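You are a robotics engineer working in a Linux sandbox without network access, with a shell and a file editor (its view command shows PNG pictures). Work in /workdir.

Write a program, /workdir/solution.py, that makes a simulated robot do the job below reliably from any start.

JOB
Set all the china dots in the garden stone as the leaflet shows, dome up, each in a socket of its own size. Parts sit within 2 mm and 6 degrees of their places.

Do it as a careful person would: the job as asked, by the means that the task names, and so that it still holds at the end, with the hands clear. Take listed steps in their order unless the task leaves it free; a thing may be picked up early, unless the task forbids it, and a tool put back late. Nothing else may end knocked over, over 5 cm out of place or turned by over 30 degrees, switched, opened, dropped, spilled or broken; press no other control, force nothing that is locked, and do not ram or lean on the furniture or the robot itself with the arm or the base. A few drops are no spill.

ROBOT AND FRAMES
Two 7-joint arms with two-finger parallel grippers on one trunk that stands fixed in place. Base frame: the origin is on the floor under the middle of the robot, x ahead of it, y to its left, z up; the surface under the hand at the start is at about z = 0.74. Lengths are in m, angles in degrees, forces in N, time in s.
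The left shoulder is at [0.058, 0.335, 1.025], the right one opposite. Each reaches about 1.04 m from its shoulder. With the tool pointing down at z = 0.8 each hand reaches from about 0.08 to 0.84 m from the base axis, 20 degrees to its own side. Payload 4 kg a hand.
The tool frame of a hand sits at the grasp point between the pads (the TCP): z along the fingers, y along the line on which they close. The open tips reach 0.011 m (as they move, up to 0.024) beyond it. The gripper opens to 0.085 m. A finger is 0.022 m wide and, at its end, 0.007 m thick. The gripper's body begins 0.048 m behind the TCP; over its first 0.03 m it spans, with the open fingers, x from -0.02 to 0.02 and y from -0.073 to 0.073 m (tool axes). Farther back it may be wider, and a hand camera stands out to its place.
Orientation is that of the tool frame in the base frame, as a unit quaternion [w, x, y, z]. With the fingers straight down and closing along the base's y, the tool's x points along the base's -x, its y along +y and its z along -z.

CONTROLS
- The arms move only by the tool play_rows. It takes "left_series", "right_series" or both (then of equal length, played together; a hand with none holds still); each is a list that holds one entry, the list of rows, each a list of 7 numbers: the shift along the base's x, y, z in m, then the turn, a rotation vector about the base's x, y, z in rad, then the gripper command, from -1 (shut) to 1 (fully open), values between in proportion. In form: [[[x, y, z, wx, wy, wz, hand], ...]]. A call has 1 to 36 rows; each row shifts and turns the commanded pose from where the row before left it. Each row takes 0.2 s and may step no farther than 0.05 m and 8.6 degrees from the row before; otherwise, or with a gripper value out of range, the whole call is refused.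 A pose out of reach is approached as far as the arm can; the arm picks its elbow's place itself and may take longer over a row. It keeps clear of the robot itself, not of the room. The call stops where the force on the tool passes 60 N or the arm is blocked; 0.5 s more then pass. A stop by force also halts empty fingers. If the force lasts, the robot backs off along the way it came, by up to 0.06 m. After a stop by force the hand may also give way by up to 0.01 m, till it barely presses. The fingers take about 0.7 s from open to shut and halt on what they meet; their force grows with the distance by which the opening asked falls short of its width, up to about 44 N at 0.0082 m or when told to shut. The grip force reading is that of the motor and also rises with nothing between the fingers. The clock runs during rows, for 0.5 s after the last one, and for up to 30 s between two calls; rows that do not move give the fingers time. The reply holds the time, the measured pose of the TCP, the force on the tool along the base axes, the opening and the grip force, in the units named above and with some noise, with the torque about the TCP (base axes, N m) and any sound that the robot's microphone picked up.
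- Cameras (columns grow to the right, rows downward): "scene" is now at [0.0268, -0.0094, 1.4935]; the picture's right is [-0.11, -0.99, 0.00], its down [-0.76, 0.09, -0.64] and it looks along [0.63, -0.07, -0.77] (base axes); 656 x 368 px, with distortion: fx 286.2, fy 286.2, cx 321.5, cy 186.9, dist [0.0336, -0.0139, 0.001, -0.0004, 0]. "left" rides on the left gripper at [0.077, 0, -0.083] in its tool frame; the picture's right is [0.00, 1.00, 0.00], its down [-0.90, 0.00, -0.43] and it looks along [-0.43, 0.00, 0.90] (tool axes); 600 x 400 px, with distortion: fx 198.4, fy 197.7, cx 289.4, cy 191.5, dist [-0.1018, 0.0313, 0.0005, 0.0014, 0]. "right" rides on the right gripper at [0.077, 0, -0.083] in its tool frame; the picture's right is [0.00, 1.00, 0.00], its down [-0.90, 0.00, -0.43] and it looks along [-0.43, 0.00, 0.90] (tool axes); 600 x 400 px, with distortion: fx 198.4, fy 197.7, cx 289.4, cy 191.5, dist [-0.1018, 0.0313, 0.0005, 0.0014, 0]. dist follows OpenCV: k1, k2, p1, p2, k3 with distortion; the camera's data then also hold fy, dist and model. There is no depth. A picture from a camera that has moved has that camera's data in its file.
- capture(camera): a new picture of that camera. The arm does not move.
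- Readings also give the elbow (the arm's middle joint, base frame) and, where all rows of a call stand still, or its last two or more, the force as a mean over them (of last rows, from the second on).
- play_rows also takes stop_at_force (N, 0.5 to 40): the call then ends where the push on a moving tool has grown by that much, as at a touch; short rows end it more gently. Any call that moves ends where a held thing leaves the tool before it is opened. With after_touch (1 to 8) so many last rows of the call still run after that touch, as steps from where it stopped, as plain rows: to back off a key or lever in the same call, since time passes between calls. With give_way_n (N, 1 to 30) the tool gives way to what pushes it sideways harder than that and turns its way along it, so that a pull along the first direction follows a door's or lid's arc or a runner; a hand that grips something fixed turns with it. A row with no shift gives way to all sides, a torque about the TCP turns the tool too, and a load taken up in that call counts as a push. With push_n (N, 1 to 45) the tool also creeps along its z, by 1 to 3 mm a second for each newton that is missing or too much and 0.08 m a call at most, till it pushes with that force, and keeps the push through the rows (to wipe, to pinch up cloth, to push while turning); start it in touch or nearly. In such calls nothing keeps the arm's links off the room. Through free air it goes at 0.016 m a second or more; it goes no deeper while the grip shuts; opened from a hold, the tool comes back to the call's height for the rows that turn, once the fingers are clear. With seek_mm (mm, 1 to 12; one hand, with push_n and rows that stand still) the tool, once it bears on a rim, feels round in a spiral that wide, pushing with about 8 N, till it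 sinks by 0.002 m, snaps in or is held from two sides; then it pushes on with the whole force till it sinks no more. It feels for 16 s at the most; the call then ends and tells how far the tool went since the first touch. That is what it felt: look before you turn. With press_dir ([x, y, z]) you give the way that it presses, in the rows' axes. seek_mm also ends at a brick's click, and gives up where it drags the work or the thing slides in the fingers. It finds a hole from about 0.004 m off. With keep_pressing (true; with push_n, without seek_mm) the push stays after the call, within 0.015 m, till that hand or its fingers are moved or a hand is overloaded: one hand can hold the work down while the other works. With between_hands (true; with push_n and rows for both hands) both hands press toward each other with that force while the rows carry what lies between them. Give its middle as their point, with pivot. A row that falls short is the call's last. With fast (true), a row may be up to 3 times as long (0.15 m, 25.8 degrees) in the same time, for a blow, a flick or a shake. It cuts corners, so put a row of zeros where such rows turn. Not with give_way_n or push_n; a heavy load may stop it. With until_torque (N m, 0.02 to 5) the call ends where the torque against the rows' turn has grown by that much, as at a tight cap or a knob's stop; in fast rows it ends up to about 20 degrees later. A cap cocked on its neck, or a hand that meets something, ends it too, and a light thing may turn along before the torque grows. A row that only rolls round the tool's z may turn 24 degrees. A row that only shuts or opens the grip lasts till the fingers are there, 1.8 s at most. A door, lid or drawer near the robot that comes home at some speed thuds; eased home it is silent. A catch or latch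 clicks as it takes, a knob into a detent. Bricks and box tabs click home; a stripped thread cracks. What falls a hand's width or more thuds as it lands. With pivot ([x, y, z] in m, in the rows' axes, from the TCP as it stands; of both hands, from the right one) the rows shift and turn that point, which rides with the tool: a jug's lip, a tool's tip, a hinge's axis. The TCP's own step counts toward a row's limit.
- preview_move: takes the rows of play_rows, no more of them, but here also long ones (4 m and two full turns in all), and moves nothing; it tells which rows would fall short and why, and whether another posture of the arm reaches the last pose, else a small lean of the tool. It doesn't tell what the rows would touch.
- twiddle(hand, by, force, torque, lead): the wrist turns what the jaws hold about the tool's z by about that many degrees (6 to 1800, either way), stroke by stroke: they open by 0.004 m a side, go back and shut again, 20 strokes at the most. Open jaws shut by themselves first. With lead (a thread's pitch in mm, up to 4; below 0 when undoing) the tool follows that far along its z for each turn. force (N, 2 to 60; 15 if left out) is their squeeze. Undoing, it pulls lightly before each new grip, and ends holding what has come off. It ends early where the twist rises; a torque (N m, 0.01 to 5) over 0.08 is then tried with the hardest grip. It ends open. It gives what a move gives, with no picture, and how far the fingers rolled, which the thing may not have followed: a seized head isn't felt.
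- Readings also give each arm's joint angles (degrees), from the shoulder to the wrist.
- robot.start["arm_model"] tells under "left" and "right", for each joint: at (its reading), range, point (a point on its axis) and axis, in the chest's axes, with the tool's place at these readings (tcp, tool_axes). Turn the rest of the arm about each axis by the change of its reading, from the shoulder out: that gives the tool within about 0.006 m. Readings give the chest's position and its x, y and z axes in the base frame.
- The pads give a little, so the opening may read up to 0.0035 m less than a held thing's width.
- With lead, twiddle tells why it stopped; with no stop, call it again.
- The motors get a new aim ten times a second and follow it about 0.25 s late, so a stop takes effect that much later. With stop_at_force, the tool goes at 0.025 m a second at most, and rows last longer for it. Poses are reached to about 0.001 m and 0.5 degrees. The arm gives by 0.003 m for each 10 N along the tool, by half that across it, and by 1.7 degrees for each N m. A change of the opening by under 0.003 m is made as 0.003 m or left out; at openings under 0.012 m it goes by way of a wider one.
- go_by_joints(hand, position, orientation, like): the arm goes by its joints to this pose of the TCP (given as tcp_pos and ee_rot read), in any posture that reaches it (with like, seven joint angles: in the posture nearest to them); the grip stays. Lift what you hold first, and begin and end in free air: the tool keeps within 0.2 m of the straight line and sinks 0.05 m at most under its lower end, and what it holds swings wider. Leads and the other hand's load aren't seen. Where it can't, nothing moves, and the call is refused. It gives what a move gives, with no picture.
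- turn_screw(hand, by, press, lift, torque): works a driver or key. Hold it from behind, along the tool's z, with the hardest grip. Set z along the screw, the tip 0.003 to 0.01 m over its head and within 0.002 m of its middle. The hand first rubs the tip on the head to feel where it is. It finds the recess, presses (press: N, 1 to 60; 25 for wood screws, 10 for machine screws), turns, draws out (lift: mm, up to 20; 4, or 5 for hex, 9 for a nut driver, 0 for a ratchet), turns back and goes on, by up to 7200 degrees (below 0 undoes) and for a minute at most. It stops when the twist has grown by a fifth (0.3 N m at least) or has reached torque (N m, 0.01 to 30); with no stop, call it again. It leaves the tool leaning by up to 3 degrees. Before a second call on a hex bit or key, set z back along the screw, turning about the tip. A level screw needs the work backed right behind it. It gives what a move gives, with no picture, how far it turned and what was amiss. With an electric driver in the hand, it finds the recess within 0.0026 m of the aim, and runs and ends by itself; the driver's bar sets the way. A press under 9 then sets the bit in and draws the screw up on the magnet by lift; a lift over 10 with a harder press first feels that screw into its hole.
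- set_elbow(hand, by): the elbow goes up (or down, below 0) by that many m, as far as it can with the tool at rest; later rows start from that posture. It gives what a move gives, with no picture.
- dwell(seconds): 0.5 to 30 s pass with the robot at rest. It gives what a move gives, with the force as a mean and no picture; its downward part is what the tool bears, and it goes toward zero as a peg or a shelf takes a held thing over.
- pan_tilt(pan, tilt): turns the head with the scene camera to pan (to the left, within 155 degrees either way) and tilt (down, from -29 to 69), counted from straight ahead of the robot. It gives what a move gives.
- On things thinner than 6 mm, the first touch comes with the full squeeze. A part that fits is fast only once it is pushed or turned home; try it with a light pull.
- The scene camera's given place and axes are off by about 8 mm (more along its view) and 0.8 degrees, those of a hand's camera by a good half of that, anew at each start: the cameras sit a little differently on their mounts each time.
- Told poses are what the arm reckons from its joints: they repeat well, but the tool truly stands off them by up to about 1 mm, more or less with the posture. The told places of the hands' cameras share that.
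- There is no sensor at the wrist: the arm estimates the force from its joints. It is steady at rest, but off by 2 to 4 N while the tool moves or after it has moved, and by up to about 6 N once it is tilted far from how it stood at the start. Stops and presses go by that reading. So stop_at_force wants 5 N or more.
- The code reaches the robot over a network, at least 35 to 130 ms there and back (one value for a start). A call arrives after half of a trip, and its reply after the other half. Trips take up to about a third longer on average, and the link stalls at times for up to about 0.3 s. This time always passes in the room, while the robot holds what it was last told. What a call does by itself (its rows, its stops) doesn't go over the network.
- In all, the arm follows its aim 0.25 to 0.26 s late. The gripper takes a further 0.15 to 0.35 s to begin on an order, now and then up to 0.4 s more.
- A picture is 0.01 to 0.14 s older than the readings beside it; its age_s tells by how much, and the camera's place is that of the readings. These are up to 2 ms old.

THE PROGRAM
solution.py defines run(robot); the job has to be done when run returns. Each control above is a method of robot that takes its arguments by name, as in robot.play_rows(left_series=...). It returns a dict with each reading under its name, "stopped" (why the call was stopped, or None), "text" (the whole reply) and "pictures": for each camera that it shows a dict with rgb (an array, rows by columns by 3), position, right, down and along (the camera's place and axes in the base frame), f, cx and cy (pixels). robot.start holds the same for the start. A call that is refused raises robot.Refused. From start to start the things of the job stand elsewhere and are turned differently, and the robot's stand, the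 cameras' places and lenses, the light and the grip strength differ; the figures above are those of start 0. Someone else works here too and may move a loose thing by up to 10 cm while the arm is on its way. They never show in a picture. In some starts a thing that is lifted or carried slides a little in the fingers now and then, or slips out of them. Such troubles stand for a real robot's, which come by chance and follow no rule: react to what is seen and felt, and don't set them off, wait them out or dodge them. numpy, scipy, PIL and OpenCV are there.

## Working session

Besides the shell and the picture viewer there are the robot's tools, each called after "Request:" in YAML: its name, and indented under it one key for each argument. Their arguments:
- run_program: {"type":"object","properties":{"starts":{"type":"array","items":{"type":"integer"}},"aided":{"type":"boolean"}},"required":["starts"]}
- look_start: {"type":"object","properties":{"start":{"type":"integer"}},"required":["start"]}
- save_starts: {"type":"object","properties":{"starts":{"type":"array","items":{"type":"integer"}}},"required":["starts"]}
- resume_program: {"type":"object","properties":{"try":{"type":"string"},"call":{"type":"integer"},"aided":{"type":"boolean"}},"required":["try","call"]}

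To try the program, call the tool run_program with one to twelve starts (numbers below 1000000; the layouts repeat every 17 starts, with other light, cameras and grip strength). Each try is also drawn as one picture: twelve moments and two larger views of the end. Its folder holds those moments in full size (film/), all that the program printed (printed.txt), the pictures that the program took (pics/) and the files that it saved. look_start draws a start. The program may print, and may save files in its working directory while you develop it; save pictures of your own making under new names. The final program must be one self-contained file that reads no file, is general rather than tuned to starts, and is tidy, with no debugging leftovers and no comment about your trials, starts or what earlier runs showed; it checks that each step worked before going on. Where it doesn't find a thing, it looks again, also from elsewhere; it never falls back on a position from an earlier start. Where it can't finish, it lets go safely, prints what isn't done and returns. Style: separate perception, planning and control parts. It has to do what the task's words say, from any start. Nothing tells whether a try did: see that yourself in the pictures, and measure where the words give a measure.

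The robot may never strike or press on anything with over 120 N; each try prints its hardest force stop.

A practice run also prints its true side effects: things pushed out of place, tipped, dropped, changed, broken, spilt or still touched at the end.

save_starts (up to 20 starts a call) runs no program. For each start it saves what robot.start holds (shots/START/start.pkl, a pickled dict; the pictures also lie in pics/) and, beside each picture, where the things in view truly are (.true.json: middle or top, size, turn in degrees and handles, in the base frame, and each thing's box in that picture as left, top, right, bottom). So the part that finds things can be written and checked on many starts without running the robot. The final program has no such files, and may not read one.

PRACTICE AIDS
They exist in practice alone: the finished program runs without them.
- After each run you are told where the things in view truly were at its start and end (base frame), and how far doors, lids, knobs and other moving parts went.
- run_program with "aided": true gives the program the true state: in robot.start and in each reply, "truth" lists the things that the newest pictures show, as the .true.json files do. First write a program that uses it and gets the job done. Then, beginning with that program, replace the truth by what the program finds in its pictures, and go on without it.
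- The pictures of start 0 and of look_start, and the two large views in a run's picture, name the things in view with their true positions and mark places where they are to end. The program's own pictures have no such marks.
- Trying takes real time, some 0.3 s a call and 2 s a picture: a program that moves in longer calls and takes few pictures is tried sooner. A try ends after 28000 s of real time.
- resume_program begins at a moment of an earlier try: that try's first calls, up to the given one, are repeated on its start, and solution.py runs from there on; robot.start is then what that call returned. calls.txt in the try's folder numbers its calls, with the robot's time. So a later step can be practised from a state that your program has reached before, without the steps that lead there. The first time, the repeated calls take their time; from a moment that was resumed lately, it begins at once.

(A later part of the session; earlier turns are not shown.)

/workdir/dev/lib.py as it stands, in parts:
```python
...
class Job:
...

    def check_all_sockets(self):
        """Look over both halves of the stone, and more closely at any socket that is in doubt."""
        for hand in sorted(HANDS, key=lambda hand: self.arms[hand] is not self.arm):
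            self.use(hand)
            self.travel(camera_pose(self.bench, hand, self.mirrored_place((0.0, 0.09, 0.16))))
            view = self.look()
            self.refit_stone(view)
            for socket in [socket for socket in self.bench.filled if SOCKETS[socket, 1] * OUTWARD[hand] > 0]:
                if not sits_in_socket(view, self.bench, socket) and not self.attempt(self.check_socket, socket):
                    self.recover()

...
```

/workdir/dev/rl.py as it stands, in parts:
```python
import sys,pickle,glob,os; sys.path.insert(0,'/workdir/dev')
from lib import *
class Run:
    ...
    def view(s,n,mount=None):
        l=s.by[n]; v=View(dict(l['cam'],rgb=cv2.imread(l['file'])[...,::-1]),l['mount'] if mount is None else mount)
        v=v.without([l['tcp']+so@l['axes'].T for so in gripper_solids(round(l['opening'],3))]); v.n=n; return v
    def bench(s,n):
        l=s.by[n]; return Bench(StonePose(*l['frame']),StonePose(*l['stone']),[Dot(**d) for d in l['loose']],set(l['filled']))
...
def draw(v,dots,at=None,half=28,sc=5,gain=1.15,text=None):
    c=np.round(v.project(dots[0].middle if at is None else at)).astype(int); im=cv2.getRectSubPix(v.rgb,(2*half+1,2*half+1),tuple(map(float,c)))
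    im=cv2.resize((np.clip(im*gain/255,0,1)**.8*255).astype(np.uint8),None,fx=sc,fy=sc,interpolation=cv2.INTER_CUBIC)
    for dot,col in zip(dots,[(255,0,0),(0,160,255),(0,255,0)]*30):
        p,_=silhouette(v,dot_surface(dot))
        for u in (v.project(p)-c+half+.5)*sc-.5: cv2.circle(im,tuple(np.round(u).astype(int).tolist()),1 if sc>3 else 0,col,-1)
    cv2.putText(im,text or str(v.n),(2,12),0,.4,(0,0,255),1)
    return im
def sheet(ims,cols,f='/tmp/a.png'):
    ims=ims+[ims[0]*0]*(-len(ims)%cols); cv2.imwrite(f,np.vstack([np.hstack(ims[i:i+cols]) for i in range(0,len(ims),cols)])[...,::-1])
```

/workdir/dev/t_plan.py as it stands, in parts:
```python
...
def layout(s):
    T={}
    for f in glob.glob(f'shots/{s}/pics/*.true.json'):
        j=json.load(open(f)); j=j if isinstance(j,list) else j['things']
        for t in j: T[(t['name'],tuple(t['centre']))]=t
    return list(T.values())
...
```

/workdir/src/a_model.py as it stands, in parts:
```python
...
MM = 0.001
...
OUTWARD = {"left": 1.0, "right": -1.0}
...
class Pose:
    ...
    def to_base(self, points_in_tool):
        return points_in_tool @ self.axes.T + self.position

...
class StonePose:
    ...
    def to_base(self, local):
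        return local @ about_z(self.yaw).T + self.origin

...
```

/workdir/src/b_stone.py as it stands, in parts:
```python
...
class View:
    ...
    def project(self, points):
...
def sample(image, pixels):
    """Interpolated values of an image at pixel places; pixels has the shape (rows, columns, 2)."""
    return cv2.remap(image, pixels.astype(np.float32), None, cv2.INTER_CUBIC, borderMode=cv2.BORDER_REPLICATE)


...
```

Request:
run_program:
  starts: [17,18,21,22,23,25,26,28]

```text
start 17: the program ran to its end; ended at 1038 s after 697 calls; force stops 0; side effects: none; picture: runs/010_start17/film.png
truly, at the start (base frame, m): largest china dot middle [0.825, 0.231, 0.76], turned 19.0 degrees; largest china dot middle [0.64, -0.514, 0.751], turned 5.0 degrees; large china dot middle [0.632, 0.305, 0.76], turned -92.0 degrees; large china dot middle [0.816, -0.097, 0.76], turned 9.0 degrees; large china dot middle [0.724, -0.52, 0.75], turned -7.0 degrees; large china dot middle [0.615, -0.384, 0.76], turned -91.0 degrees; medium china dot middle [0.754, -0.299, 0.76], turned -101.0 degrees; medium china dot middle [0.584, -0.501, 0.751], turned 76.0 degrees; medium china dot middle [0.729, 0.124, 0.76], turned -90.0 degrees; medium china dot middle [0.704, 0.332, 0.749], turned -176.0 degrees; small china dot middle [0.738, -0.461, 0.76], turned -113.0 degrees; small china dot middle [0.671, -0.306, 0.76], turned -90.0 degrees; small china dot middle [0.576, 0.18, 0.76], turned -104.0 degrees; small china dot middle [0.487, -0.023, 0.751], turned 161.0 degrees; smallest china dot middle [0.579, -0.285, 0.759], turned 30.0 degrees; smallest china dot middle [0.769, 0.194, 0.759], turned -136.0 degrees
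truly, at the end (base frame, m): largest china dot middle [0.673, 0.038, 0.78], turned 15.0 degrees; largest china dot middle [0.674, -0.22, 0.78], turned -93.0 degrees; large china dot middle [0.647, 0.027, 0.78], turned -107.0 degrees; large china dot middle [0.699, -0.208, 0.78], turned 4.0 degrees; large china dot middle [0.699, 0.027, 0.78], turned 60.0 degrees; large china dot middle [0.648, -0.209, 0.78], turned -79.0 degrees; medium china dot middle [0.712, -0.187, 0.78], turned -171.0 degrees; medium china dot middle [0.635, -0.187, 0.78], turned 94.0 degrees; medium china dot middle [0.712, 0.005, 0.78], turned -89.0 degrees; medium china dot middle [0.635, 0.006, 0.78], turned -136.0 degrees; small china dot middle [0.636, -0.165, 0.78], turned -81.0 degrees; small china dot middle [0.711, -0.164, 0.78], turned -138.0 degrees; small china dot middle [0.636, -0.017, 0.78], turned -34.0 degrees; small china dot middle [0.711, -0.017, 0.78], turned -163.0 degrees; smallest china dot middle [0.647, -0.147, 0.779], turned -67.0 degrees; smallest china dot middle [0.7, -0.035, 0.779], turned -174.0 degrees
Setback: a dot isn't seen well.
Setback: the fingers didn't close on the dot as they should.
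Setback: the fingers didn't close on the dot as they should.
Setback: a dot isn't seen well.
Setback: the fingers didn't close on the dot as they should.
Setback: a dot isn't seen well.
Setback: a dot isn't seen well.
Setback: a dot isn't seen well.
Setback: the fingers didn't close on the dot as they should.
Setback: the hand didn't get where it was to go.
Setback: a dot isn't seen well.
Setback: a dot isn't seen well.
All dots are set.

start 18: the program ran to its end; ended at 800 s after 555 calls; force stops 0; side effects: none; picture: runs/010_start18/film.png
truly, at the start (base frame, m): largest china dot middle [0.61, 0.274, 0.76], turned 8.0 degrees; largest china dot middle [0.743, -0.254, 0.76], turned 25.0 degrees; large china dot middle [0.52, 0.301, 0.76], turned -45.0 degrees; large china dot middle [0.777, 0.209, 0.76], turned -125.0 degrees; large china dot middle [0.657, -0.274, 0.76], turned 59.0 degrees; large china dot middle [0.438, 0.047, 0.751], turned 157.0 degrees; medium china dot middle [0.776, -0.133, 0.76], turned -71.0 degrees; medium china dot middle [0.432, -0.143, 0.751], turned -40.0 degrees; medium china dot middle [0.767, 0.085, 0.76], turned -91.0 degrees; medium china dot middle [0.608, 0.429, 0.749], turned 6.0 degrees; small china dot middle [0.694, -0.234, 0.76], turned 146.0 degrees; small china dot middle [0.765, -0.061, 0.76], turned 124.0 degrees; small china dot middle [0.573, 0.422, 0.747], turned -180.0 degrees; small china dot middle [0.502, 0.264, 0.76], turned 105.0 degrees; smallest china dot middle [0.541, -0.384, 0.759], turned -177.0 degrees; smallest china dot middle [0.666, 0.381, 0.759], turned 142.0 degrees
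truly, at the end (base frame, m): largest china dot middle [0.623, 0.138, 0.78], turned 0.0 degrees; largest china dot middle [0.623, -0.12, 0.78], turned 40.0 degrees; large china dot middle [0.649, -0.109, 0.78], turned -58.0 degrees; large china dot middle [0.597, 0.127, 0.78], turned -132.0 degrees; large china dot middle [0.598, -0.108, 0.78], turned 71.0 degrees; large china dot middle [0.649, 0.127, 0.78], turned 170.0 degrees; medium china dot middle [0.661, -0.087, 0.78], turned -174.0 degrees; medium china dot middle [0.585, -0.087, 0.78], turned -109.0 degrees; medium china dot middle [0.662, 0.105, 0.78], turned 32.0 degrees; medium china dot middle [0.585, 0.105, 0.78], turned -19.0 degrees; small china dot middle [0.586, -0.065, 0.78], turned 89.0 degrees; small china dot middle [0.661, -0.064, 0.78], turned 37.0 degrees; small china dot middle [0.661, 0.083, 0.78], turned -129.0 degrees; small china dot middle [0.586, 0.082, 0.78], turned 174.0 degrees; smallest china dot middle [0.65, -0.047, 0.779], turned 160.0 degrees; smallest china dot middle [0.65, 0.065, 0.779], turned 163.0 degrees
Setback: a dot isn't seen well.
Setback: a dot is no longer where it was.
All dots are set.

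start 21: the program ran to its end; ended at 1010 s after 723 calls; force stops 0; side effects: none; picture: runs/010_start21/film.png
truly, at the start (base frame, m): largest china dot middle [0.709, 0.238, 0.76], turned -47.0 degrees; largest china dot middle [0.692, -0.348, 0.76], turned 144.0 degrees; large china dot middle [0.476, 0.395, 0.75], turned -87.0 degrees; large china dot middle [0.621, 0.224, 0.76], turned -90.0 degrees; large china dot middle [0.672, -0.224, 0.76], turned 174.0 degrees; large china dot middle [0.471, 0.057, 0.751], turned -99.0 degrees; medium china dot middle [0.714, -0.2, 0.76], turned -18.0 degrees; medium china dot middle [0.546, -0.222, 0.76], turned -147.0 degrees; medium china dot middle [0.767, 0.192, 0.76], turned 173.0 degrees; medium china dot middle [0.734, 0.335, 0.76], turned -41.0 degrees; small china dot middle [0.76, -0.309, 0.76], turned 163.0 degrees; small china dot middle [0.616, -0.185, 0.76], turned 14.0 degrees; small china dot middle [0.387, 0.19, 0.751], turned 175.0 degrees; small china dot middle [0.403, 0.258, 0.751], turned 142.0 degrees; smallest china dot middle [0.595, -0.274, 0.759], turned 44.0 degrees; smallest china dot middle [0.637, 0.358, 0.759], turned 159.0 degrees
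truly, at the end (base frame, m): largest china dot middle [0.623, 0.138, 0.78], turned -58.0 degrees; largest china dot middle [0.623, -0.119, 0.78], turned 165.0 degrees; large china dot middle [0.649, -0.109, 0.78], turned -106.0 degrees; large china dot middle [0.597, 0.127, 0.78], turned -95.0 degrees; large china dot middle [0.597, -0.108, 0.78], turned -179.0 degrees; large china dot middle [0.649, 0.127, 0.78], turned -90.0 degrees; medium china dot middle [0.662, -0.087, 0.78], turned -112.0 degrees; medium china dot middle [0.585, -0.087, 0.78], turned 170.0 degrees; medium china dot middle [0.661, 0.105, 0.78], turned -111.0 degrees; medium china dot middle [0.585, 0.105, 0.78], turned -19.0 degrees; small china dot middle [0.586, -0.064, 0.78], turned 120.0 degrees; small china dot middle [0.66, -0.064, 0.78], turned 8.0 degrees; small china dot middle [0.661, 0.083, 0.78], turned -95.0 degrees; small china dot middle [0.586, 0.083, 0.78], turned -122.0 degrees; smallest china dot middle [0.65, -0.047, 0.779], turned 8.0 degrees; smallest china dot middle [0.651, 0.066, 0.779], turned -177.0 degrees
Setback: a dot is no longer where it was.
Setback: a dot is no longer where it was.
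Setback: the fingers didn't close on the dot as they should.
Setback: a dot is no longer where it was.
All dots are set.

start 22: the program ran to its end; ended at 890 s after 587 calls; force stops 0; side effects: none; picture: runs/010_start22/film.png
truly, at the start (base frame, m): largest china dot middle [0.689, 0.432, 0.76], turned -93.0 degrees; largest china dot middle [0.755, -0.252, 0.76], turned -85.0 degrees; large china dot middle [0.557, 0.368, 0.76], turned 71.0 degrees; large china dot middle [0.76, 0.195, 0.76], turned 107.0 degrees; large china dot middle [0.66, -0.28, 0.76], turned -127.0 degrees; large china dot middle [0.527, -0.209, 0.76], turned -137.0 degrees; medium china dot middle [0.778, 0.008, 0.76], turned 151.0 degrees; medium china dot middle [0.569, -0.355, 0.749], turned 1.0 degrees; medium china dot middle [0.679, 0.274, 0.76], turned -90.0 degrees; medium china dot middle [0.738, 0.282, 0.76], turned -47.0 degrees; small china dot middle [0.612, -0.294, 0.76], turned -24.0 degrees; small china dot middle [0.77, -0.045, 0.76], turned 22.0 degrees; small china dot middle [0.48, 0.354, 0.747], turned -99.0 degrees; small china dot middle [0.573, 0.424, 0.76], turned 72.0 degrees; smallest china dot middle [0.459, -0.22, 0.75], turned -116.0 degrees; smallest china dot middle [0.738, 0.316, 0.759], turned -71.0 degrees
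truly, at the end (base frame, m): largest china dot middle [0.623, 0.188, 0.78], turned -122.0 degrees; largest china dot middle [0.623, -0.07, 0.78], turned -67.0 degrees; large china dot middle [0.597, 0.177, 0.78], turned 56.0 degrees; large china dot middle [0.65, 0.177, 0.78], turned 75.0 degrees; large china dot middle [0.649, -0.059, 0.78], turned -88.0 degrees; large china dot middle [0.597, -0.059, 0.78], turned -60.0 degrees; medium china dot middle [0.661, -0.037, 0.78], turned -162.0 degrees; medium china dot middle [0.585, -0.037, 0.78], turned -158.0 degrees; medium china dot middle [0.662, 0.155, 0.78], turned -76.0 degrees; medium china dot middle [0.585, 0.155, 0.78], turned -31.0 degrees; small china dot middle [0.586, -0.014, 0.78], turned 2.0 degrees; small china dot middle [0.66, -0.014, 0.78], turned -67.0 degrees; small china dot middle [0.66, 0.132, 0.78], turned 73.0 degrees; small china dot middle [0.586, 0.132, 0.78], turned 116.0 degrees; smallest china dot middle [0.596, 0.002, 0.779], turned -150.0 degrees; smallest china dot middle [0.596, 0.115, 0.779], turned 13.0 degrees
Setback: the fingers didn't close on the dot as they should.
Setback: a dot is no longer where it was.
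Setback: a dot isn't seen well.
Setback: a dot isn't seen well.
Setback: a dot isn't seen well.
Setback: a dot isn't seen well.
Setback: a dot isn't seen well.
All dots are set.

start 23: the program ran to its end; ended at 675 s after 465 calls; force stops 0; side effects: none; picture: runs/010_start23/film.png
truly, at the start (base frame, m): largest china dot middle [0.688, 0.292, 0.76], turned -164.0 degrees; largest china dot middle [0.595, -0.277, 0.76], turned 57.0 degrees; large china dot middle [0.497, 0.374, 0.76], turned -126.0 degrees; large china dot middle [0.571, 0.274, 0.76], turned -90.0 degrees; large china dot middle [0.678, -0.273, 0.76], turned 152.0 degrees; large china dot middle [0.389, -0.192, 0.751], turned -157.0 degrees; medium china dot middle [0.649, -0.134, 0.76], turned -99.0 degrees; medium china dot middle [0.417, -0.25, 0.751], turned 34.0 degrees; medium china dot middle [0.707, 0.212, 0.76], turned 138.0 degrees; medium china dot middle [0.659, 0.426, 0.76], turned -90.0 degrees; small china dot middle [0.717, -0.201, 0.76], turned -161.0 degrees; small china dot middle [0.71, -0.129, 0.76], turned -33.0 degrees; small china dot middle [0.355, 0.07, 0.751], turned -82.0 degrees; small china dot middle [0.434, 0.397, 0.747], turned -91.0 degrees; smallest china dot middle [0.524, -0.351, 0.75], turned -3.0 degrees; smallest china dot middle [0.684, 0.329, 0.759], turned 146.0 degrees
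truly, at the end (base frame, m): largest china dot middle [0.574, 0.188, 0.78], turned 164.0 degrees; largest china dot middle [0.573, -0.069, 0.78], turned 79.0 degrees; large china dot middle [0.547, 0.177, 0.78], turned -139.0 degrees; large china dot middle [0.6, 0.177, 0.78], turned -119.0 degrees; large china dot middle [0.547, -0.059, 0.78], turned 155.0 degrees; large china dot middle [0.6, -0.058, 0.78], turned -163.0 degrees; medium china dot middle [0.611, -0.037, 0.78], turned 155.0 degrees; medium china dot middle [0.535, -0.036, 0.78], turned -27.0 degrees; medium china dot middle [0.535, 0.156, 0.78], turned 173.0 degrees; medium china dot middle [0.612, 0.155, 0.78], turned -12.0 degrees; small china dot middle [0.536, -0.015, 0.78], turned 140.0 degrees; small china dot middle [0.61, -0.014, 0.78], turned -91.0 degrees; small china dot middle [0.61, 0.133, 0.78], turned 20.0 degrees; small china dot middle [0.536, 0.133, 0.78], turned 104.0 degrees; smallest china dot middle [0.6, 0.003, 0.779], turned 11.0 degrees; smallest china dot middle [0.546, 0.116, 0.779], turned -128.0 degrees
All dots are set.

start 25: the program ran to its end; ended at 698 s after 464 calls; force stops 0; side effects: none; picture: runs/010_start25/film.png
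truly, at the start (base frame, m): largest china dot middle [0.684, 0.306, 0.76], turned -66.0 degrees; largest china dot middle [0.646, -0.319, 0.76], turned 26.0 degrees; large china dot middle [0.466, 0.353, 0.76], turned 33.0 degrees; large china dot middle [0.703, 0.085, 0.76], turned -84.0 degrees; large china dot middle [0.66, -0.415, 0.76], turned 28.0 degrees; large china dot middle [0.296, -0.247, 0.751], turned 26.0 degrees; medium china dot middle [0.725, -0.051, 0.76], turned 174.0 degrees; medium china dot middle [0.47, -0.407, 0.76], turned -171.0 degrees; medium china dot middle [0.691, 0.152, 0.76], turned 62.0 degrees; medium china dot middle [0.563, 0.161, 0.76], turned 125.0 degrees; small china dot middle [0.581, -0.312, 0.76], turned 69.0 degrees; small china dot middle [0.688, -0.233, 0.76], turned 157.0 degrees; small china dot middle [0.39, 0.233, 0.751], turned -157.0 degrees; small china dot middle [0.43, 0.183, 0.747], turned 91.0 degrees; smallest china dot middle [0.543, -0.451, 0.75], turned 10.0 degrees; smallest china dot middle [0.663, 0.21, 0.759], turned 148.0 degrees
truly, at the end (base frame, m): largest china dot middle [0.573, 0.088, 0.78], turned -89.0 degrees; largest china dot middle [0.573, -0.169, 0.78], turned 42.0 degrees; large china dot middle [0.547, 0.077, 0.78], turned 28.0 degrees; large china dot middle [0.599, 0.077, 0.78], turned -109.0 degrees; large china dot middle [0.548, -0.158, 0.78], turned 50.0 degrees; large china dot middle [0.599, -0.159, 0.78], turned -106.0 degrees; medium china dot middle [0.612, -0.136, 0.78], turned 66.0 degrees; medium china dot middle [0.535, -0.137, 0.78], turned 156.0 degrees; medium china dot middle [0.611, 0.055, 0.78], turned 161.0 degrees; medium china dot middle [0.535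, 0.055, 0.78], turned 173.0 degrees; small china dot middle [0.536, -0.115, 0.78], turned 11.0 degrees; small china dot middle [0.61, -0.115, 0.78], turned 109.0 degrees; small china dot middle [0.536, 0.032, 0.78], turned -62.0 degrees; small china dot middle [0.61, 0.032, 0.78], turned -120.0 degrees; smallest china dot middle [0.6, -0.097, 0.779], turned 7.0 degrees; smallest china dot middle [0.546, 0.016, 0.779], turned 167.0 degrees
Setback: a dot is no longer where it was.
Setback: a dot is no longer where it was.
Setback: a dot isn't seen well.
All dots are set.

start 26: the program ran to its end; ended at 686 s after 460 calls; force stops 0; side effects: none; picture: runs/010_start26/film.png
truly, at the start (base frame, m): largest china dot middle [0.617, 0.385, 0.76], turned -13.0 degrees; largest china dot middle [0.654, -0.264, 0.76], turned 48.0 degrees; large china dot middle [0.504, 0.299, 0.76], turned 110.0 degrees; large china dot middle [0.622, 0.209, 0.76], turned -90.0 degrees; large china dot middle [0.657, -0.375, 0.76], turned -122.0 degrees; large china dot middle [0.476, -0.202, 0.75], turned 89.0 degrees; medium china dot middle [0.729, -0.184, 0.76], turned 154.0 degrees; medium china dot middle [0.55, -0.413, 0.748], turned 175.0 degrees; medium china dot middle [0.763, 0.17, 0.76], turned 113.0 degrees; medium china dot middle [0.634, 0.247, 0.76], turned 31.0 degrees; small china dot middle [0.746, -0.31, 0.76], turned -116.0 degrees; small china dot middle [0.674, -0.188, 0.76], turned 44.0 degrees; small china dot middle [0.446, 0.35, 0.751], turned -174.0 degrees; small china dot middle [0.455, 0.284, 0.751], turned -155.0 degrees; smallest china dot middle [0.528, -0.272, 0.759], turned 160.0 degrees; smallest china dot middle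 [0.712, 0.342, 0.759], turned 36.0 degrees
truly, at the end (base frame, m): largest china dot middle [0.623, 0.138, 0.78], turned -32.0 degrees; largest china dot middle [0.623, -0.12, 0.78], turned 57.0 degrees; large china dot middle [0.598, 0.127, 0.78], turned 112.0 degrees; large china dot middle [0.649, 0.127, 0.78], turned -127.0 degrees; large china dot middle [0.649, -0.109, 0.78], turned -77.0 degrees; large china dot middle [0.598, -0.109, 0.78], turned 164.0 degrees; medium china dot middle [0.662, -0.087, 0.78], turned 58.0 degrees; medium china dot middle [0.584, -0.087, 0.78], turned -12.0 degrees; medium china dot middle [0.661, 0.105, 0.78], turned -160.0 degrees; medium china dot middle [0.584, 0.105, 0.78], turned 67.0 degrees; small china dot middle [0.586, -0.064, 0.78], turned -166.0 degrees; small china dot middle [0.66, -0.065, 0.78], turned -15.0 degrees; small china dot middle [0.586, 0.083, 0.78], turned -107.0 degrees; small china dot middle [0.66, 0.082, 0.78], turned -91.0 degrees; smallest china dot middle [0.596, -0.047, 0.779], turned 61.0 degrees; smallest china dot middle [0.65, 0.066, 0.779], turned 56.0 degrees
Setback: a dot is no longer where it was.
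All dots are set.

start 28: the program ran to its end; ended at 859 s after 577 calls; force stops 0; side effects: none; picture: runs/010_start28/film.png
truly, at the start (base frame, m): largest china dot middle [0.633, 0.38, 0.751], turned 174.0 degrees; largest china dot middle [0.718, -0.353, 0.76], turned -124.0 degrees; large china dot middle [0.375, 0.158, 0.751], turned 41.0 degrees; large china dot middle [0.711, 0.141, 0.76], turned -161.0 degrees; large china dot middle [0.672, -0.335, 0.76], turned 98.0 degrees; large china dot middle [0.421, -0.292, 0.751], turned -116.0 degrees; medium china dot middle [0.722, -0.19, 0.76], turned 9.0 degrees; medium china dot middle [0.49, -0.461, 0.748], turned -8.0 degrees; medium china dot middle [0.717, 0.033, 0.76], turned -64.0 degrees; medium china dot middle [0.59, 0.368, 0.751], turned -100.0 degrees; small china dot middle [0.647, -0.44, 0.76], turned -176.0 degrees; small china dot middle [0.571, -0.256, 0.76], turned -90.0 degrees; small china dot middle [0.461, 0.336, 0.76], turned -94.0 degrees; small china dot middle [0.456, 0.176, 0.76], turned 140.0 degrees; smallest china dot middle [0.342, -0.315, 0.75], turned -35.0 degrees; smallest china dot middle [0.722, 0.216, 0.759], turned -146.0 degrees
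truly, at the end (base frame, m): largest china dot middle [0.574, 0.088, 0.78], turned -107.0 degrees; largest china dot middle [0.574, -0.17, 0.78], turned -100.0 degrees; large china dot middle [0.547, 0.077, 0.78], turned 77.0 degrees; large china dot middle [0.599, 0.077, 0.78], turned 170.0 degrees; large china dot middle [0.599, -0.158, 0.78], turned 141.0 degrees; large china dot middle [0.548, -0.159, 0.78], turned -128.0 degrees; medium china dot middle [0.611, -0.137, 0.78], turned -83.0 degrees; medium china dot middle [0.535, -0.137, 0.78], turned -132.0 degrees; medium china dot middle [0.612, 0.055, 0.78], turned -96.0 degrees; medium china dot middle [0.535, 0.055, 0.78], turned -114.0 degrees; small china dot middle [0.536, -0.114, 0.78], turned 144.0 degrees; small china dot middle [0.61, -0.114, 0.78], turned -147.0 degrees; small china dot middle [0.536, 0.033, 0.78], turned -26.0 degrees; small china dot middle [0.61, 0.033, 0.78], turned -147.0 degrees; smallest china dot middle [0.6, -0.097, 0.779], turned -95.0 degrees; smallest china dot middle [0.546, 0.016, 0.779], turned -54.0 degrees
Setback: a dot isn't seen well.
Setback: the fingers didn't close on the dot as they should.
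Setback: a dot isn't seen well.
Setback: a dot slid in the fingers.
All dots are set.
```

```bash
cd /workdir; ls runs/010_start17 runs/010_start17/film; cat > dev/endview.py <<'E'
import sys; sys.path.insert(0,'/workdir/dev')
from rl import *
ims=[]
for d in sorted(glob.glob(f'/workdir/runs/{sys.argv[1]}_*'),key=lambda d:int(d.split('start')[1])):
    R=Run(os.path.basename(d)); ls=[l for l in R.L if 'check_all' in l['tag']][-2:]
    for l in sorted(ls,key=lambda l:l['hand']):
        v=R.view(l['n']); b=R.bench(l['n']); s=OUTWARD[l['hand']]
        g=np.stack(np.broadcast_arrays(np.linspace(.06,-.06,300)[:,None],s*.097+np.linspace(.056,-.056,280)[None,:],.012),-1)
        im=sample(v.rgb,v.project(b.stone.to_base(g))); im=(np.clip(im/np.percentile(im,99.5),0,1)**1.3*255).astype(np.uint8)
        cv2.putText(im,d.split('start')[1],(2,14),0,.5,(255,255,0),1); ims.append(im)
sheet(ims,int(sys.argv[2]) if len(sys.argv)>2 else 6)
E
python3 dev/endview.py 010 6
```

```text
runs/010_start17:
calls.txt
film
film.png
log.pkl
pics
printed.txt
solution.py
trace.txt

runs/010_start17/film:
00_0s.png
01_40s.png
02_81s.png
03_121s.png
04_181s.png
05_265s.png
06_330s.png
07_456s.png
08_635s.png
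09_785s.png
10_919s.png
11_1038s.png
```

View /tmp/a.png

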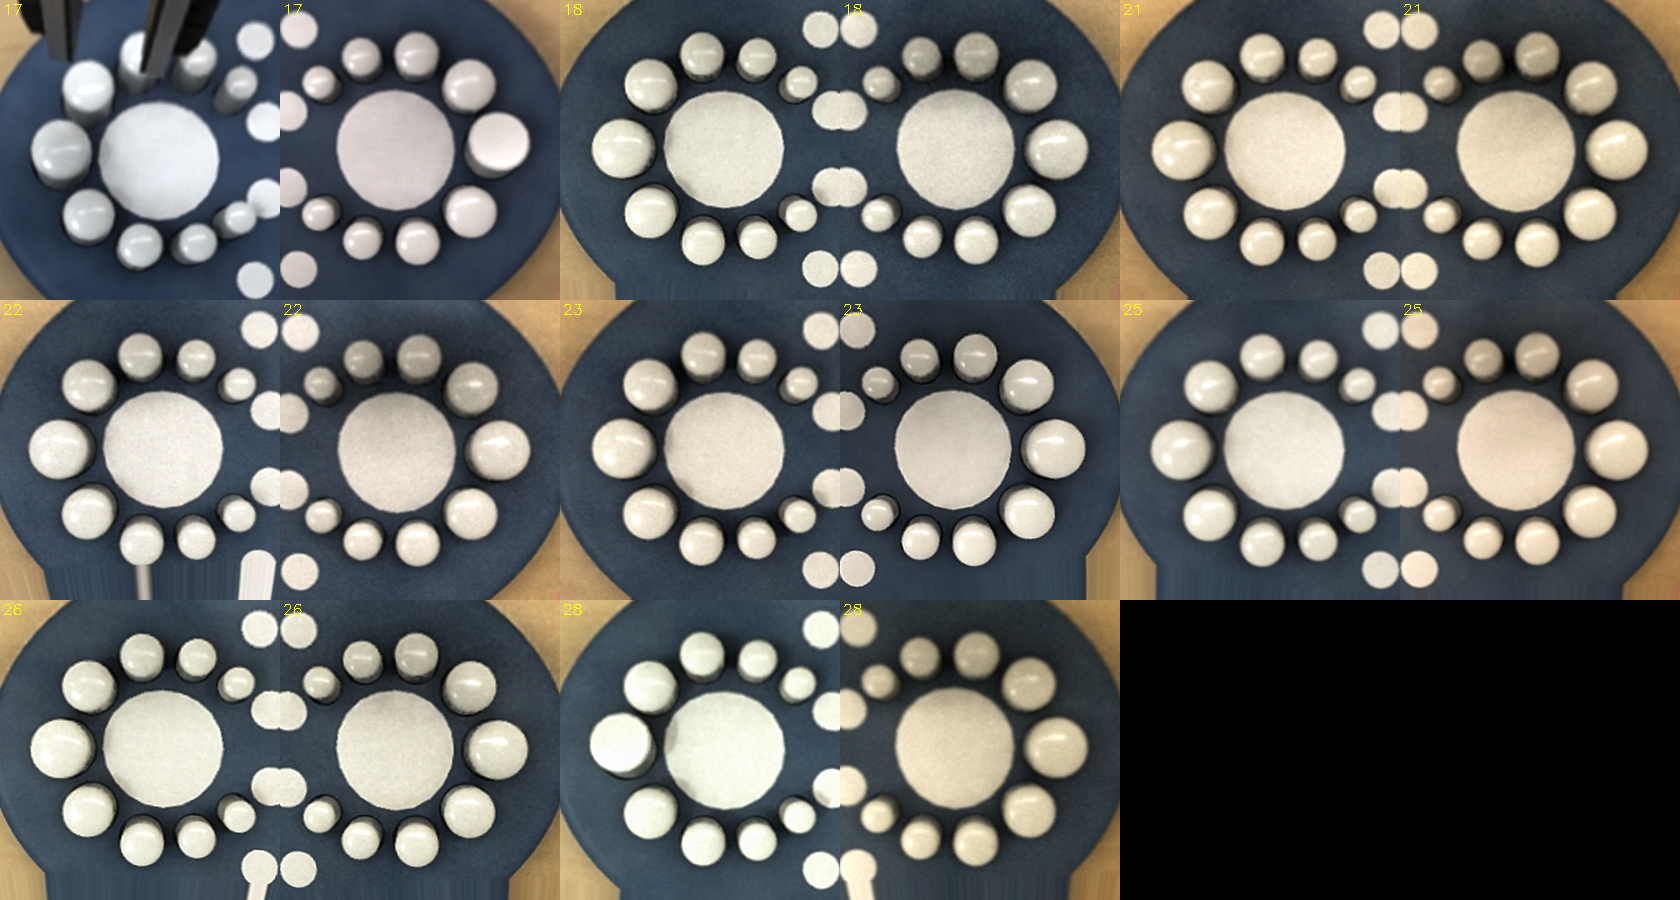

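```bash
cd /workdir && cat > /tmp/q.py <<'E'
import sys; sys.path.insert(0,'dev')
from t_plan import *
for s in range(17):
    T=layout(s); print(s,[(t['name'].split()[0],t['centre'],t['tilt']) for t in T if 'dot' in t['name'] and abs(t['tilt'])>1])
print([t for t in layout(0) if 'largest' in t['name']]); print([t for t in layout(11) if 'largest' in t['name']])
E
python3 /tmp/q.py; grep -n "advance s0" -A22 runs/010_start28/trace.txt | cut -c1-180 | head -70
```

```text
0 [('largest', [0.64, -0.514, 0.751], 93), ('large', [0.724, -0.52, 0.75], 93), ('medium', [0.704, 0.332, 0.749], 90)]
1 [('medium', [0.608, 0.429, 0.749], 90), ('small', [0.573, 0.422, 0.747], 90)]
2 []
3 []
4 [('large', [0.476, 0.395, 0.75], 90)]
5 [('medium', [0.569, -0.355, 0.749], 90), ('small', [0.48, 0.354, 0.747], 92)]
6 [('small', [0.434, 0.397, 0.747], 90)]
7 []
8 [('small', [0.43, 0.183, 0.747], 92)]
9 [('large', [0.476, -0.202, 0.75], 90), ('medium', [0.55, -0.413, 0.748], 92)]
10 []
11 [('largest', [0.633, 0.38, 0.751], 93), ('medium', [0.49, -0.461, 0.748], 92)]
12 [('largest', [0.68, 0.279, 0.752], 90)]
13 []
14 [('medium', [0.483, -0.513, 0.749], 90), ('small', [0.424, 0.19, 0.747], 90)]
15 [('small', [0.541, 0.326, 0.747], 90)]
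16 []
[{'name': 'largest china dot', 'centre': [0.825, 0.231, 0.76], 'size': [0.024, 0.024, 0.023], 'yaw': 19.0, 'tilt': 0, 'foot_top_z': [0.749, 0.772], 'box': [289, 268, 299, 280]}, {'name': 'largest china dot', 'centre': [0.64, -0.514, 0.751], 'size': [0.024, 0.024, 0.023], 'yaw': 5.0, 'tilt': 93, 'foot_top_z': [0.735, 0.768], 'box': [-75, 204, -31, 217]}]
[{'name': 'largest china dot', 'centre': [0.633, 0.38, 0.751], 'size': [0.024, 0.024, 0.023], 'yaw': 174.0, 'tilt': 93, 'foot_top_z': [0.735, 0.768], 'box': [369, 208, 385, 220]}, {'name': 'largest china dot', 'centre': [0.718, -0.353, 0.76], 'size': [0.024, 0.024, 0.023], 'yaw': -124.0, 'tilt': 0, 'foot_top_z': [0.749, 0.772], 'box': [27, 238, 51, 253]}]
23:[44] == advance s0 [717.8, -353.6, 757.8] tilt 0 az 129 clock 68.9
24-[45]   plan right pick [718.0, -354.0, 782.0] yaw -37 lean 0 put [572.0, -170.0, 802.0] yaw -12 lean 0 socket 8 cost 2.8
25-[47]   measured s0 [717.7, -352.9, 757.9] tilt 0 az -98 0.15 surplus [0, -1, 0, 1, 0]
26-[49]   fit s0 [717.6, -352.9, 757.7] tilt 0 az -77 [0.79 0.63]
27-[50]   plan right pick [718.0, -353.0, 782.0] yaw -37 lean 0 put [572.0, -170.0, 802.0] yaw -12 lean 0 socket 8 cost 2.8
28-[52]   felt False  F [-0.3, -0.3, 0.2] open 33.1
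29-[53]   grip 24.1 42.2 J [-7.9, 63.1, -15.5, 52.1, 15.1, 66.2, 138.0] elbow [430.0, -387.0, 1216.0]
30-[56]   stone ([-0.1, -0.3, -0.1], np.float64(0.03), 437)
31-[57]   felt False foot-socket (ahead,side,up) [-0.1, 0.7, 5.2] F [-0.8, -0.3, 0.5] open 24.1
32-[58]   stone ([0.3, 0.3, 0.2], np.float64(0.03), 396)
33-[58]   foot -1.0
34-[60]   felt True foot-socket (ahead,side,up) [0.5, 0.3, -8.4] F [-0.9, 0.4, 1.8] open 24.1
35:[63] == advance s0 [632.9, 378.6, 751.9] tilt 90 az 95 clock 95.6
36-[66]   plan left pick [631.0, 397.0, 764.0] yaw 95 lean -55 put [408.0, 228.0, 767.0] yaw 65 lean 35 socket None cost 5.0
37-[68]   measured s0 [632.6, 379.8, 752.0] tilt 90 az -89 0.17 surplus [0, -1, 1, 0, 0]
38-[69]   plan left pick [633.0, 365.0, 768.0] yaw 91 lean 35 put [411.0, 254.0, 764.0] yaw 95 lean -55 socket None cost 5.5
39-[71]   fit s0 [632.9, 377.6, 751.5] tilt 90 az 93 [0.51 0.4 ]
40-[72]   plan left pick [632.0, 393.0, 768.0] yaw 273 lean 35 put [517.0, 195.0, 773.0] yaw 194 lean -55 socket None cost 5.2
41-[73]   plan left pick [632.0, 393.0, 768.0] yaw 273 lean 35 put [517.0, 195.0, 773.0] yaw 194 lean -55 socket None cost 5.2
42-[75]   fit s0 [632.8, 379.5, 752.4] tilt 90 az -89 [0.54 0.77]
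43-[76]   plan left pick [633.0, 364.0, 768.0] yaw 91 lean 35 put [411.0, 254.0, 764.0] yaw 95 lean -55 socket None cost 5.7
44-[77]   plan left pick [633.0, 364.0, 768.0] yaw 91 lean 35 put [411.0, 254.0, 764.0] yaw 95 lean -55 socket None cost 5.7
45-[79]   fit s0 [632.8, 379.6, 751.2] tilt 90 az -89 [0.59 0.42]
46-[80]   plan left pick [633.0, 365.0, 768.0] yaw 91 lean 35 put [411.0, 255.0, 764.0] yaw 95 lean -55 socket None cost 6.2
47-[82]   felt False  F [-1.1, 1.2, -0.5] open 33.1
48-[83]   grip 23.5 42.1 J [21.7, 60.6, 15.8, 72.8, 23.6, 59.3, 61.8] elbow [404.0, 199.0, 1230.0]
49-[87]   felt True foot [412.4, 238.8, 742.4] F [0.5, -1.0, 1.1] open 23.5
50:[89] == advance s0 [412.7, 238.7, 749.4] tilt 0 az 0 clock 142.0
51-[90]   plan left pick [413.0, 239.0, 774.0] yaw -5 lean 0 put [573.0, 88.0, 803.0] yaw 4 lean 0 socket 9 cost 2.5
52-[92]   measured s0 [409.1, 236.0, 749.5] tilt 0 az -167 0.16 surplus [0, -1, 1, 0, 0]
53-[94]   fit s0 [409.2, 235.9, 749.8] tilt 0 az -154 [0.55 0.25]
54-[94]   SETBACK a dot isn't seen well
55:[94] == advance s0 [409.1, 236.0, 749.5] tilt 0 az -167 clock 147.6
56-[95]   plan left pick [409.0, 236.0, 774.0] yaw 154 lean 0 put [573.0, 88.0, 803.0] yaw 4 lean 0 socket 9 cost 3.2
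57-[97]   measured s0 [409.3, 235.8, 749.5] tilt 0 az 15 0.16 surplus [0, -1, 1, 0, 0]
58-[99]   fit s0 [409.3, 236.1, 749.6] tilt 0 az -82 [0.58 0.36]
59-[100]   plan left pick [409.0, 236.0, 774.0] yaw 154 lean 0 put [573.0, 88.0, 803.0] yaw 4 lean 0 socket 9 cost 3.2
60-[102]   felt False  F [-0.2, -0.1, -0.7] open 33.1
61-[103]   grip 25.2 42.0 J [20.6, 34.3, 7.8, 122.5, -11.1, 23.8, 21.5] elbow [284.0, 251.0, 1372.0]
62-[104]   SETBACK the fingers didn't close on the dot as they should
63:[104] == advance s0 [409.3, 236.1, 749.6] tilt 0 az -82 clock 163.1
64-[105]   plan left pick [409.0, 235.0, 775.0] yaw 64 lean -5 put [572.0, 88.0, 803.0] yaw 9 lean -5 socket 9 cost 3.5
65-[108]   measured s0 [408.5, 234.2, 749.5] tilt 0 az 134 0.16 surplus [0, -1, 1, 0, 0]
66-[110]   fit s0 [408.6, 234.2, 749.6] tilt 0 az -59 [0.64 0.21]
67-[110]   SETBACK a dot isn't seen well
68:[110] == advance s0 [408.5, 234.2, 749.5] tilt 0 az 134 clock 172.1
69-[111]   plan left pick [408.0, 234.0, 774.0] yaw 234 lean 0 put [573.0, 88.0, 803.0] yaw 4 lean 0 socket 9 cost 3.6
70-[113]   measured s0 [408.6, 234.6, 749.5] tilt 0 az 86 0.16 surplus [0, -1, 1, 0, 0]
71-[115]   fit s0 [408.8, 234.4, 749.6] tilt 0 az 150 [0.58 0.33]
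72-[116]   plan left pick [409.0, 234.0, 774.0] yaw 234 lean 0 put [573.0, 88.0, 803.0] yaw 4 lean 0 socket 9 cost 3.6
73-[118]   felt False  F [-0.3, 1.6, 0.0] open 34.5
74-[119]   grip 24.4 42.1 J [32.9, 35.7, 24.7, 123.4, -33.1, 27.0, -36.6] elbow [271.0, 200.0, 1365.0]
75-[122]   stone ([-0.0, 0.1, -0.2], np.float64(-0.02), 443)
76-[123]   felt False foot-socket (ahead,side,up) [0.4, -1.1, 5.0] F [-0.6, 0.3, 0.3] open 23.5
77-[124]   stone ([-0.1, -0.2, -0.1], np.float64(0.02), 414)
78-[124]   foot 2.3
79-[124]   SETBACK a dot slid in the fingers
80-[128]   felt True foot [532.9, 197.6, 747.1] F [-0.7, 1.0, 0.4] open 23.5
81:[130] == advance s0 [532.7, 198.7, 758.2] tilt 0 az 85 clock 209.9
82-[131]   plan left pick [533.0, 199.0, 782.0] yaw 9 lean 0 put [573.0, 88.0, 802.0] yaw 4 lean 0 socket 9 cost 2.6
83-[133]   measured s0 [535.8, 196.4, 758.2] tilt 0 az -0 0.16 surplus [0, -1, 1, 0, 0]
84-[135]   fit s0 [535.8, 196.4, 758.3] tilt 0 az 23 [0.65 0.44]
85-[136]   plan left pick [536.0, 196.0, 782.0] yaw 9 lean 0 put [573.0, 88.0, 802.0] yaw 4 lean 0 socket 9 cost 2.6
86-[138]   felt False  F [0.1, -0.1, 0.8] open 33.1
87-[139]   grip 23.5 41.7 J [-1.1, 47.1, -27.1, 95.0, 28.2, 44.8, 132.2] elbow [366.0, 342.0, 1313.0]
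88-[142]   stone ([-0.3, -0.0, -0.2], np.float64(-0.04), 443)
89-[143]   felt False foot-socket (ahead,side,up) [0.2, -0.1, 4.9] F [0.2, -0.5, 0.6] open 23.5
90-[144]   stone ([0.2, -0.1, -0.0], np.float64(0.03), 412)
91-[144]   foot -0.7
92-[146]   felt False foot-socket (ahead,side,up) [2.2, 0.5, -7.3] F [-1.1, 3.1, 10.2] open 23.5
```

```bash
cd /workdir && cat > /tmp/q.py <<'E'
import sys; sys.path.insert(0,'/workdir/dev')
from rl import *
R=Run('010_start28'); ims=[]
for n,at in [(68,(632.8,379.5,752)),(71,0),(75,0),(79,0),(92,(409.2,236,752)),(94,0),(99,0),(110,0),(133,(535.8,196.4,760)),(135,0),(47,(717.7,-352.9,757.9)),(49,0)]:
    if at: c=np.array(at)*MM
    v=R.view(n); ims.append(draw(v,[],c,half=32,sc=5))
sheet(ims,4)
E
python3 /tmp/q.py; for s in 17 18 21 22 25 26; do echo "--- $s"; grep -B3 "SETBACK" runs/010_start$s/trace.txt | grep -v "plan \|^--" | cut -c1-150; done | head -150
```

```text
--- 17
[75]   measured s0 [429.3, -167.3, 750.4] tilt 0 az -120 0.16 surplus [0, 1, -1, 0, 0]
[77]   fit s0 [429.4, -167.3, 750.6] tilt 0 az -157 [0.59 0.17]
[77]   SETBACK a dot isn't seen well
[85]   felt False  F [0.7, 0.1, 2.7] open 33.7
[86]   grip 25.5 34.6 J [11.6, 38.7, -16.9, 113.8, 21.2, 30.5, 60.7] elbow [317.0, -283.0, 1354.0]
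[87]   SETBACK the fingers didn't close on the dot as they should
[96]   felt False  F [0.3, -0.3, 2.6] open 32.0
[97]   grip 24.8 34.7 J [24.0, 36.8, 0.5, 114.9, -0.5, 27.9, 1.1] elbow [293.0, -232.0, 1362.0]
[98]   SETBACK the fingers didn't close on the dot as they should
[104]   measured s0 [426.2, -167.4, 749.0] tilt 0 az -143 0.15 surplus [0, 1, -1, 0, 0]
[106]   fit s0 [426.3, -167.4, 749.1] tilt 0 az -159 [0.61 0.2 ]
[106]   SETBACK a dot isn't seen well
[135]   felt False  F [1.2, 0.4, 2.2] open 34.3
[136]   grip 24.8 35.3 J [45.5, 40.0, 31.8, 115.1, -36.6, 35.1, -44.6] elbow [256.0, -140.0, 1345.0]
[137]   SETBACK the fingers didn't close on the dot as they should
[141]   measured s0 [429.0, -166.6, 750.4] tilt 0 az -97 0.16 surplus [0, 1, -1, 0, 0]
[143]   fit s0 [429.3, -166.8, 750.9] tilt 0 az 122 [0.51 0.23]
[143]   SETBACK a dot isn't seen well
[146]   measured s0 [429.4, -166.6, 750.5] tilt 0 az -112 0.16 surplus [0, 1, -1, 0, 0]
[148]   fit s0 [429.4, -166.5, 750.7] tilt 0 az -124 [0.59 0.29]
[148]   SETBACK a dot isn't seen well
[151]   measured s0 [429.3, -166.6, 750.4] tilt 0 az -107 0.16 surplus [0, 1, -1, 0, 0]
[153]   fit s0 [429.3, -166.8, 750.8] tilt 0 az 95 [0.56 0.3 ]
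[153]   SETBACK a dot isn't seen well
[161]   felt False  F [1.6, -0.1, 2.4] open 34.3
[162]   grip 24.8 34.8 J [3.7, 41.2, -28.7, 113.5, 34.0, 33.8, 149.1] elbow [335.0, -319.0, 1343.0]
[163]   SETBACK the fingers didn't close on the dot as they should
[318]   measured s1 [510.3, -231.3, 749.7] tilt 90 az 176 0.15 surplus [0, 0, 0, 0, 0]
[319]   MOVE FAILED left [499.0, -230.0, 834.0] yaw -2 lean 35 at [513.0, -182.0, 835.0] yaw 53 lean 13 [52.3, 67.9, -6.4, 31.0, 17.9, 85.3, 70.1]
[319]   SETBACK the hand didn't get where it was to go
[515]   measured s3 [738.7, -461.7, 759.6] tilt 0 az 90 0.16 surplus [0, 0, 0, 0, 0]
[517]   fit s3 [738.8, -461.5, 759.6] tilt 0 az -142 [0.82 0.25]
[517]   SETBACK a dot isn't seen well
[561]   measured s3 [485.8, -23.1, 748.9] tilt 0 az -124 0.15 surplus [0, 0, 0, 0, 0]
[563]   fit s3 [485.8, -23.2, 748.7] tilt 0 az 87 [0.77 0.28]
[563]   SETBACK a dot isn't seen well
--- 18
[68]   measured s0 [610.3, 273.9, 758.4] tilt 0 az -89 0.15 surplus [0, -1, -1, 1, 1]
[70]   fit s0 [610.3, 273.9, 758.4] tilt 0 az 179 [0.84 0.1 ]
[70]   SETBACK a dot isn't seen well
[70] == advance s0 [610.3, 273.9, 758.4] tilt 0 az -89 clock 102.6
[73]   SETBACK a dot is no longer where it was
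--- 21
[384] search done True
[384] == advance s2 [507.8, 34.6, 749.0] tilt 90 az 87 clock 530.2
[386]   SETBACK a dot is no longer where it was
[454] search done True
[454] == advance s2 [508.0, 47.6, 749.0] tilt 90 az 90 clock 619.8
[456]   SETBACK a dot is no longer where it was
[553]   felt False  F [-0.9, 0.8, 1.0] open 23.5
[554]   grip 0.0 35.6 J [-2.0, 70.2, -14.6, 35.3, 14.1, 75.3, 140.5] elbow [455.0, -349.0, 1169.0]
[555]   SETBACK the fingers didn't close on the dot as they should
[555] == advance s3 [759.8, -308.3, 757.6] tilt 0 az 76 clock 755.0
[559]   SETBACK a dot is no longer where it was
--- 22
[111]   felt False  F [0.1, 1.6, 1.5] open 29.2
[112]   grip 0.0 21.7 J [9.0, 74.8, -9.4, 23.9, 9.2, 81.6, 138.3] elbow [462.0, 272.0, 1136.0]
[113]   SETBACK the fingers didn't close on the dot as they should
[113] == advance s1 [761.4, 195.1, 758.5] tilt 0 az 123 clock 173.4
[117]   SETBACK a dot is no longer where it was
[122]   measured s1 [527.7, -209.2, 758.3] tilt 0 az 55 0.15 surplus [0, -2, 1, 1, 0]
[124]   fit s1 [527.8, -209.1, 758.4] tilt 0 az -153 [0.91 0.27]
[124]   SETBACK a dot isn't seen well
[285]   measured s2 [679.9, 275.0, 758.8] tilt 0 az -146 0.14 surplus [0, 0, 0, 0, 0]
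[287]   fit s2 [679.9, 275.0, 758.7] tilt 0 az 71 [0.89 0.13]
[287]   SETBACK a dot isn't seen well
[379]   measured s3 [612.6, -294.6, 758.2] tilt 0 az 136 0.15 surplus [0, 0, 0, 0, 0]
[381]   fit s3 [612.7, -294.5, 758.2] tilt 0 az -110 [0.89 0.28]
[381]   SETBACK a dot isn't seen well
[474]   measured s3 [463.3, 199.2, 749.8] tilt 0 az -10 0.15 surplus [0, 0, 0, 0, 0]
[476]   fit s3 [463.2, 199.1, 749.5] tilt 0 az 43 [0.76 0.29]
[476]   SETBACK a dot isn't seen well
[558]   measured s4 [459.9, -220.2, 749.1] tilt 0 az -113 0.15 surplus [0, 0, 0, 0, 0]
[560]   fit s4 [459.9, -220.2, 749.0] tilt 0 az -15 [0.83 0.19]
[560]   SETBACK a dot isn't seen well
--- 25
[241]   felt False foot-socket (ahead,side,up) [0.2, -0.3, -8.6] F [-3.4, 1.6, 6.8] open 17.6
[244] == advance s3 [657.9, 225.3, 757.2] tilt 0 az -104 clock 358.0
[247]   SETBACK a dot is no longer where it was
[349]   felt False foot-socket (ahead,side,up) [-0.3, 0.2, -8.5] F [-4.2, -1.3, 11.9] open 15.4
[352] == advance s3 [701.7, -221.6, 756.6] tilt 90 az 38 clock 534.4
[354]   SETBACK a dot is no longer where it was
[435]   measured s4 [662.5, 210.7, 757.4] tilt 0 az 137 0.16 surplus [0, 0, 0, 0, 0]
[437]   fit s4 [662.5, 210.6, 757.2] tilt 0 az 83 [0.82 0.26]
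[437]   SETBACK a dot isn't seen well
--- 26
[231]   felt False foot-socket (ahead,side,up) [0.0, -0.2, -8.0] F [-0.8, 0.2, 8.4] open 17.7
[234] == advance s2 [738.6, -173.2, 757.7] tilt 90 az -135 clock 351.9
[237]   SETBACK a dot is no longer where it was
```

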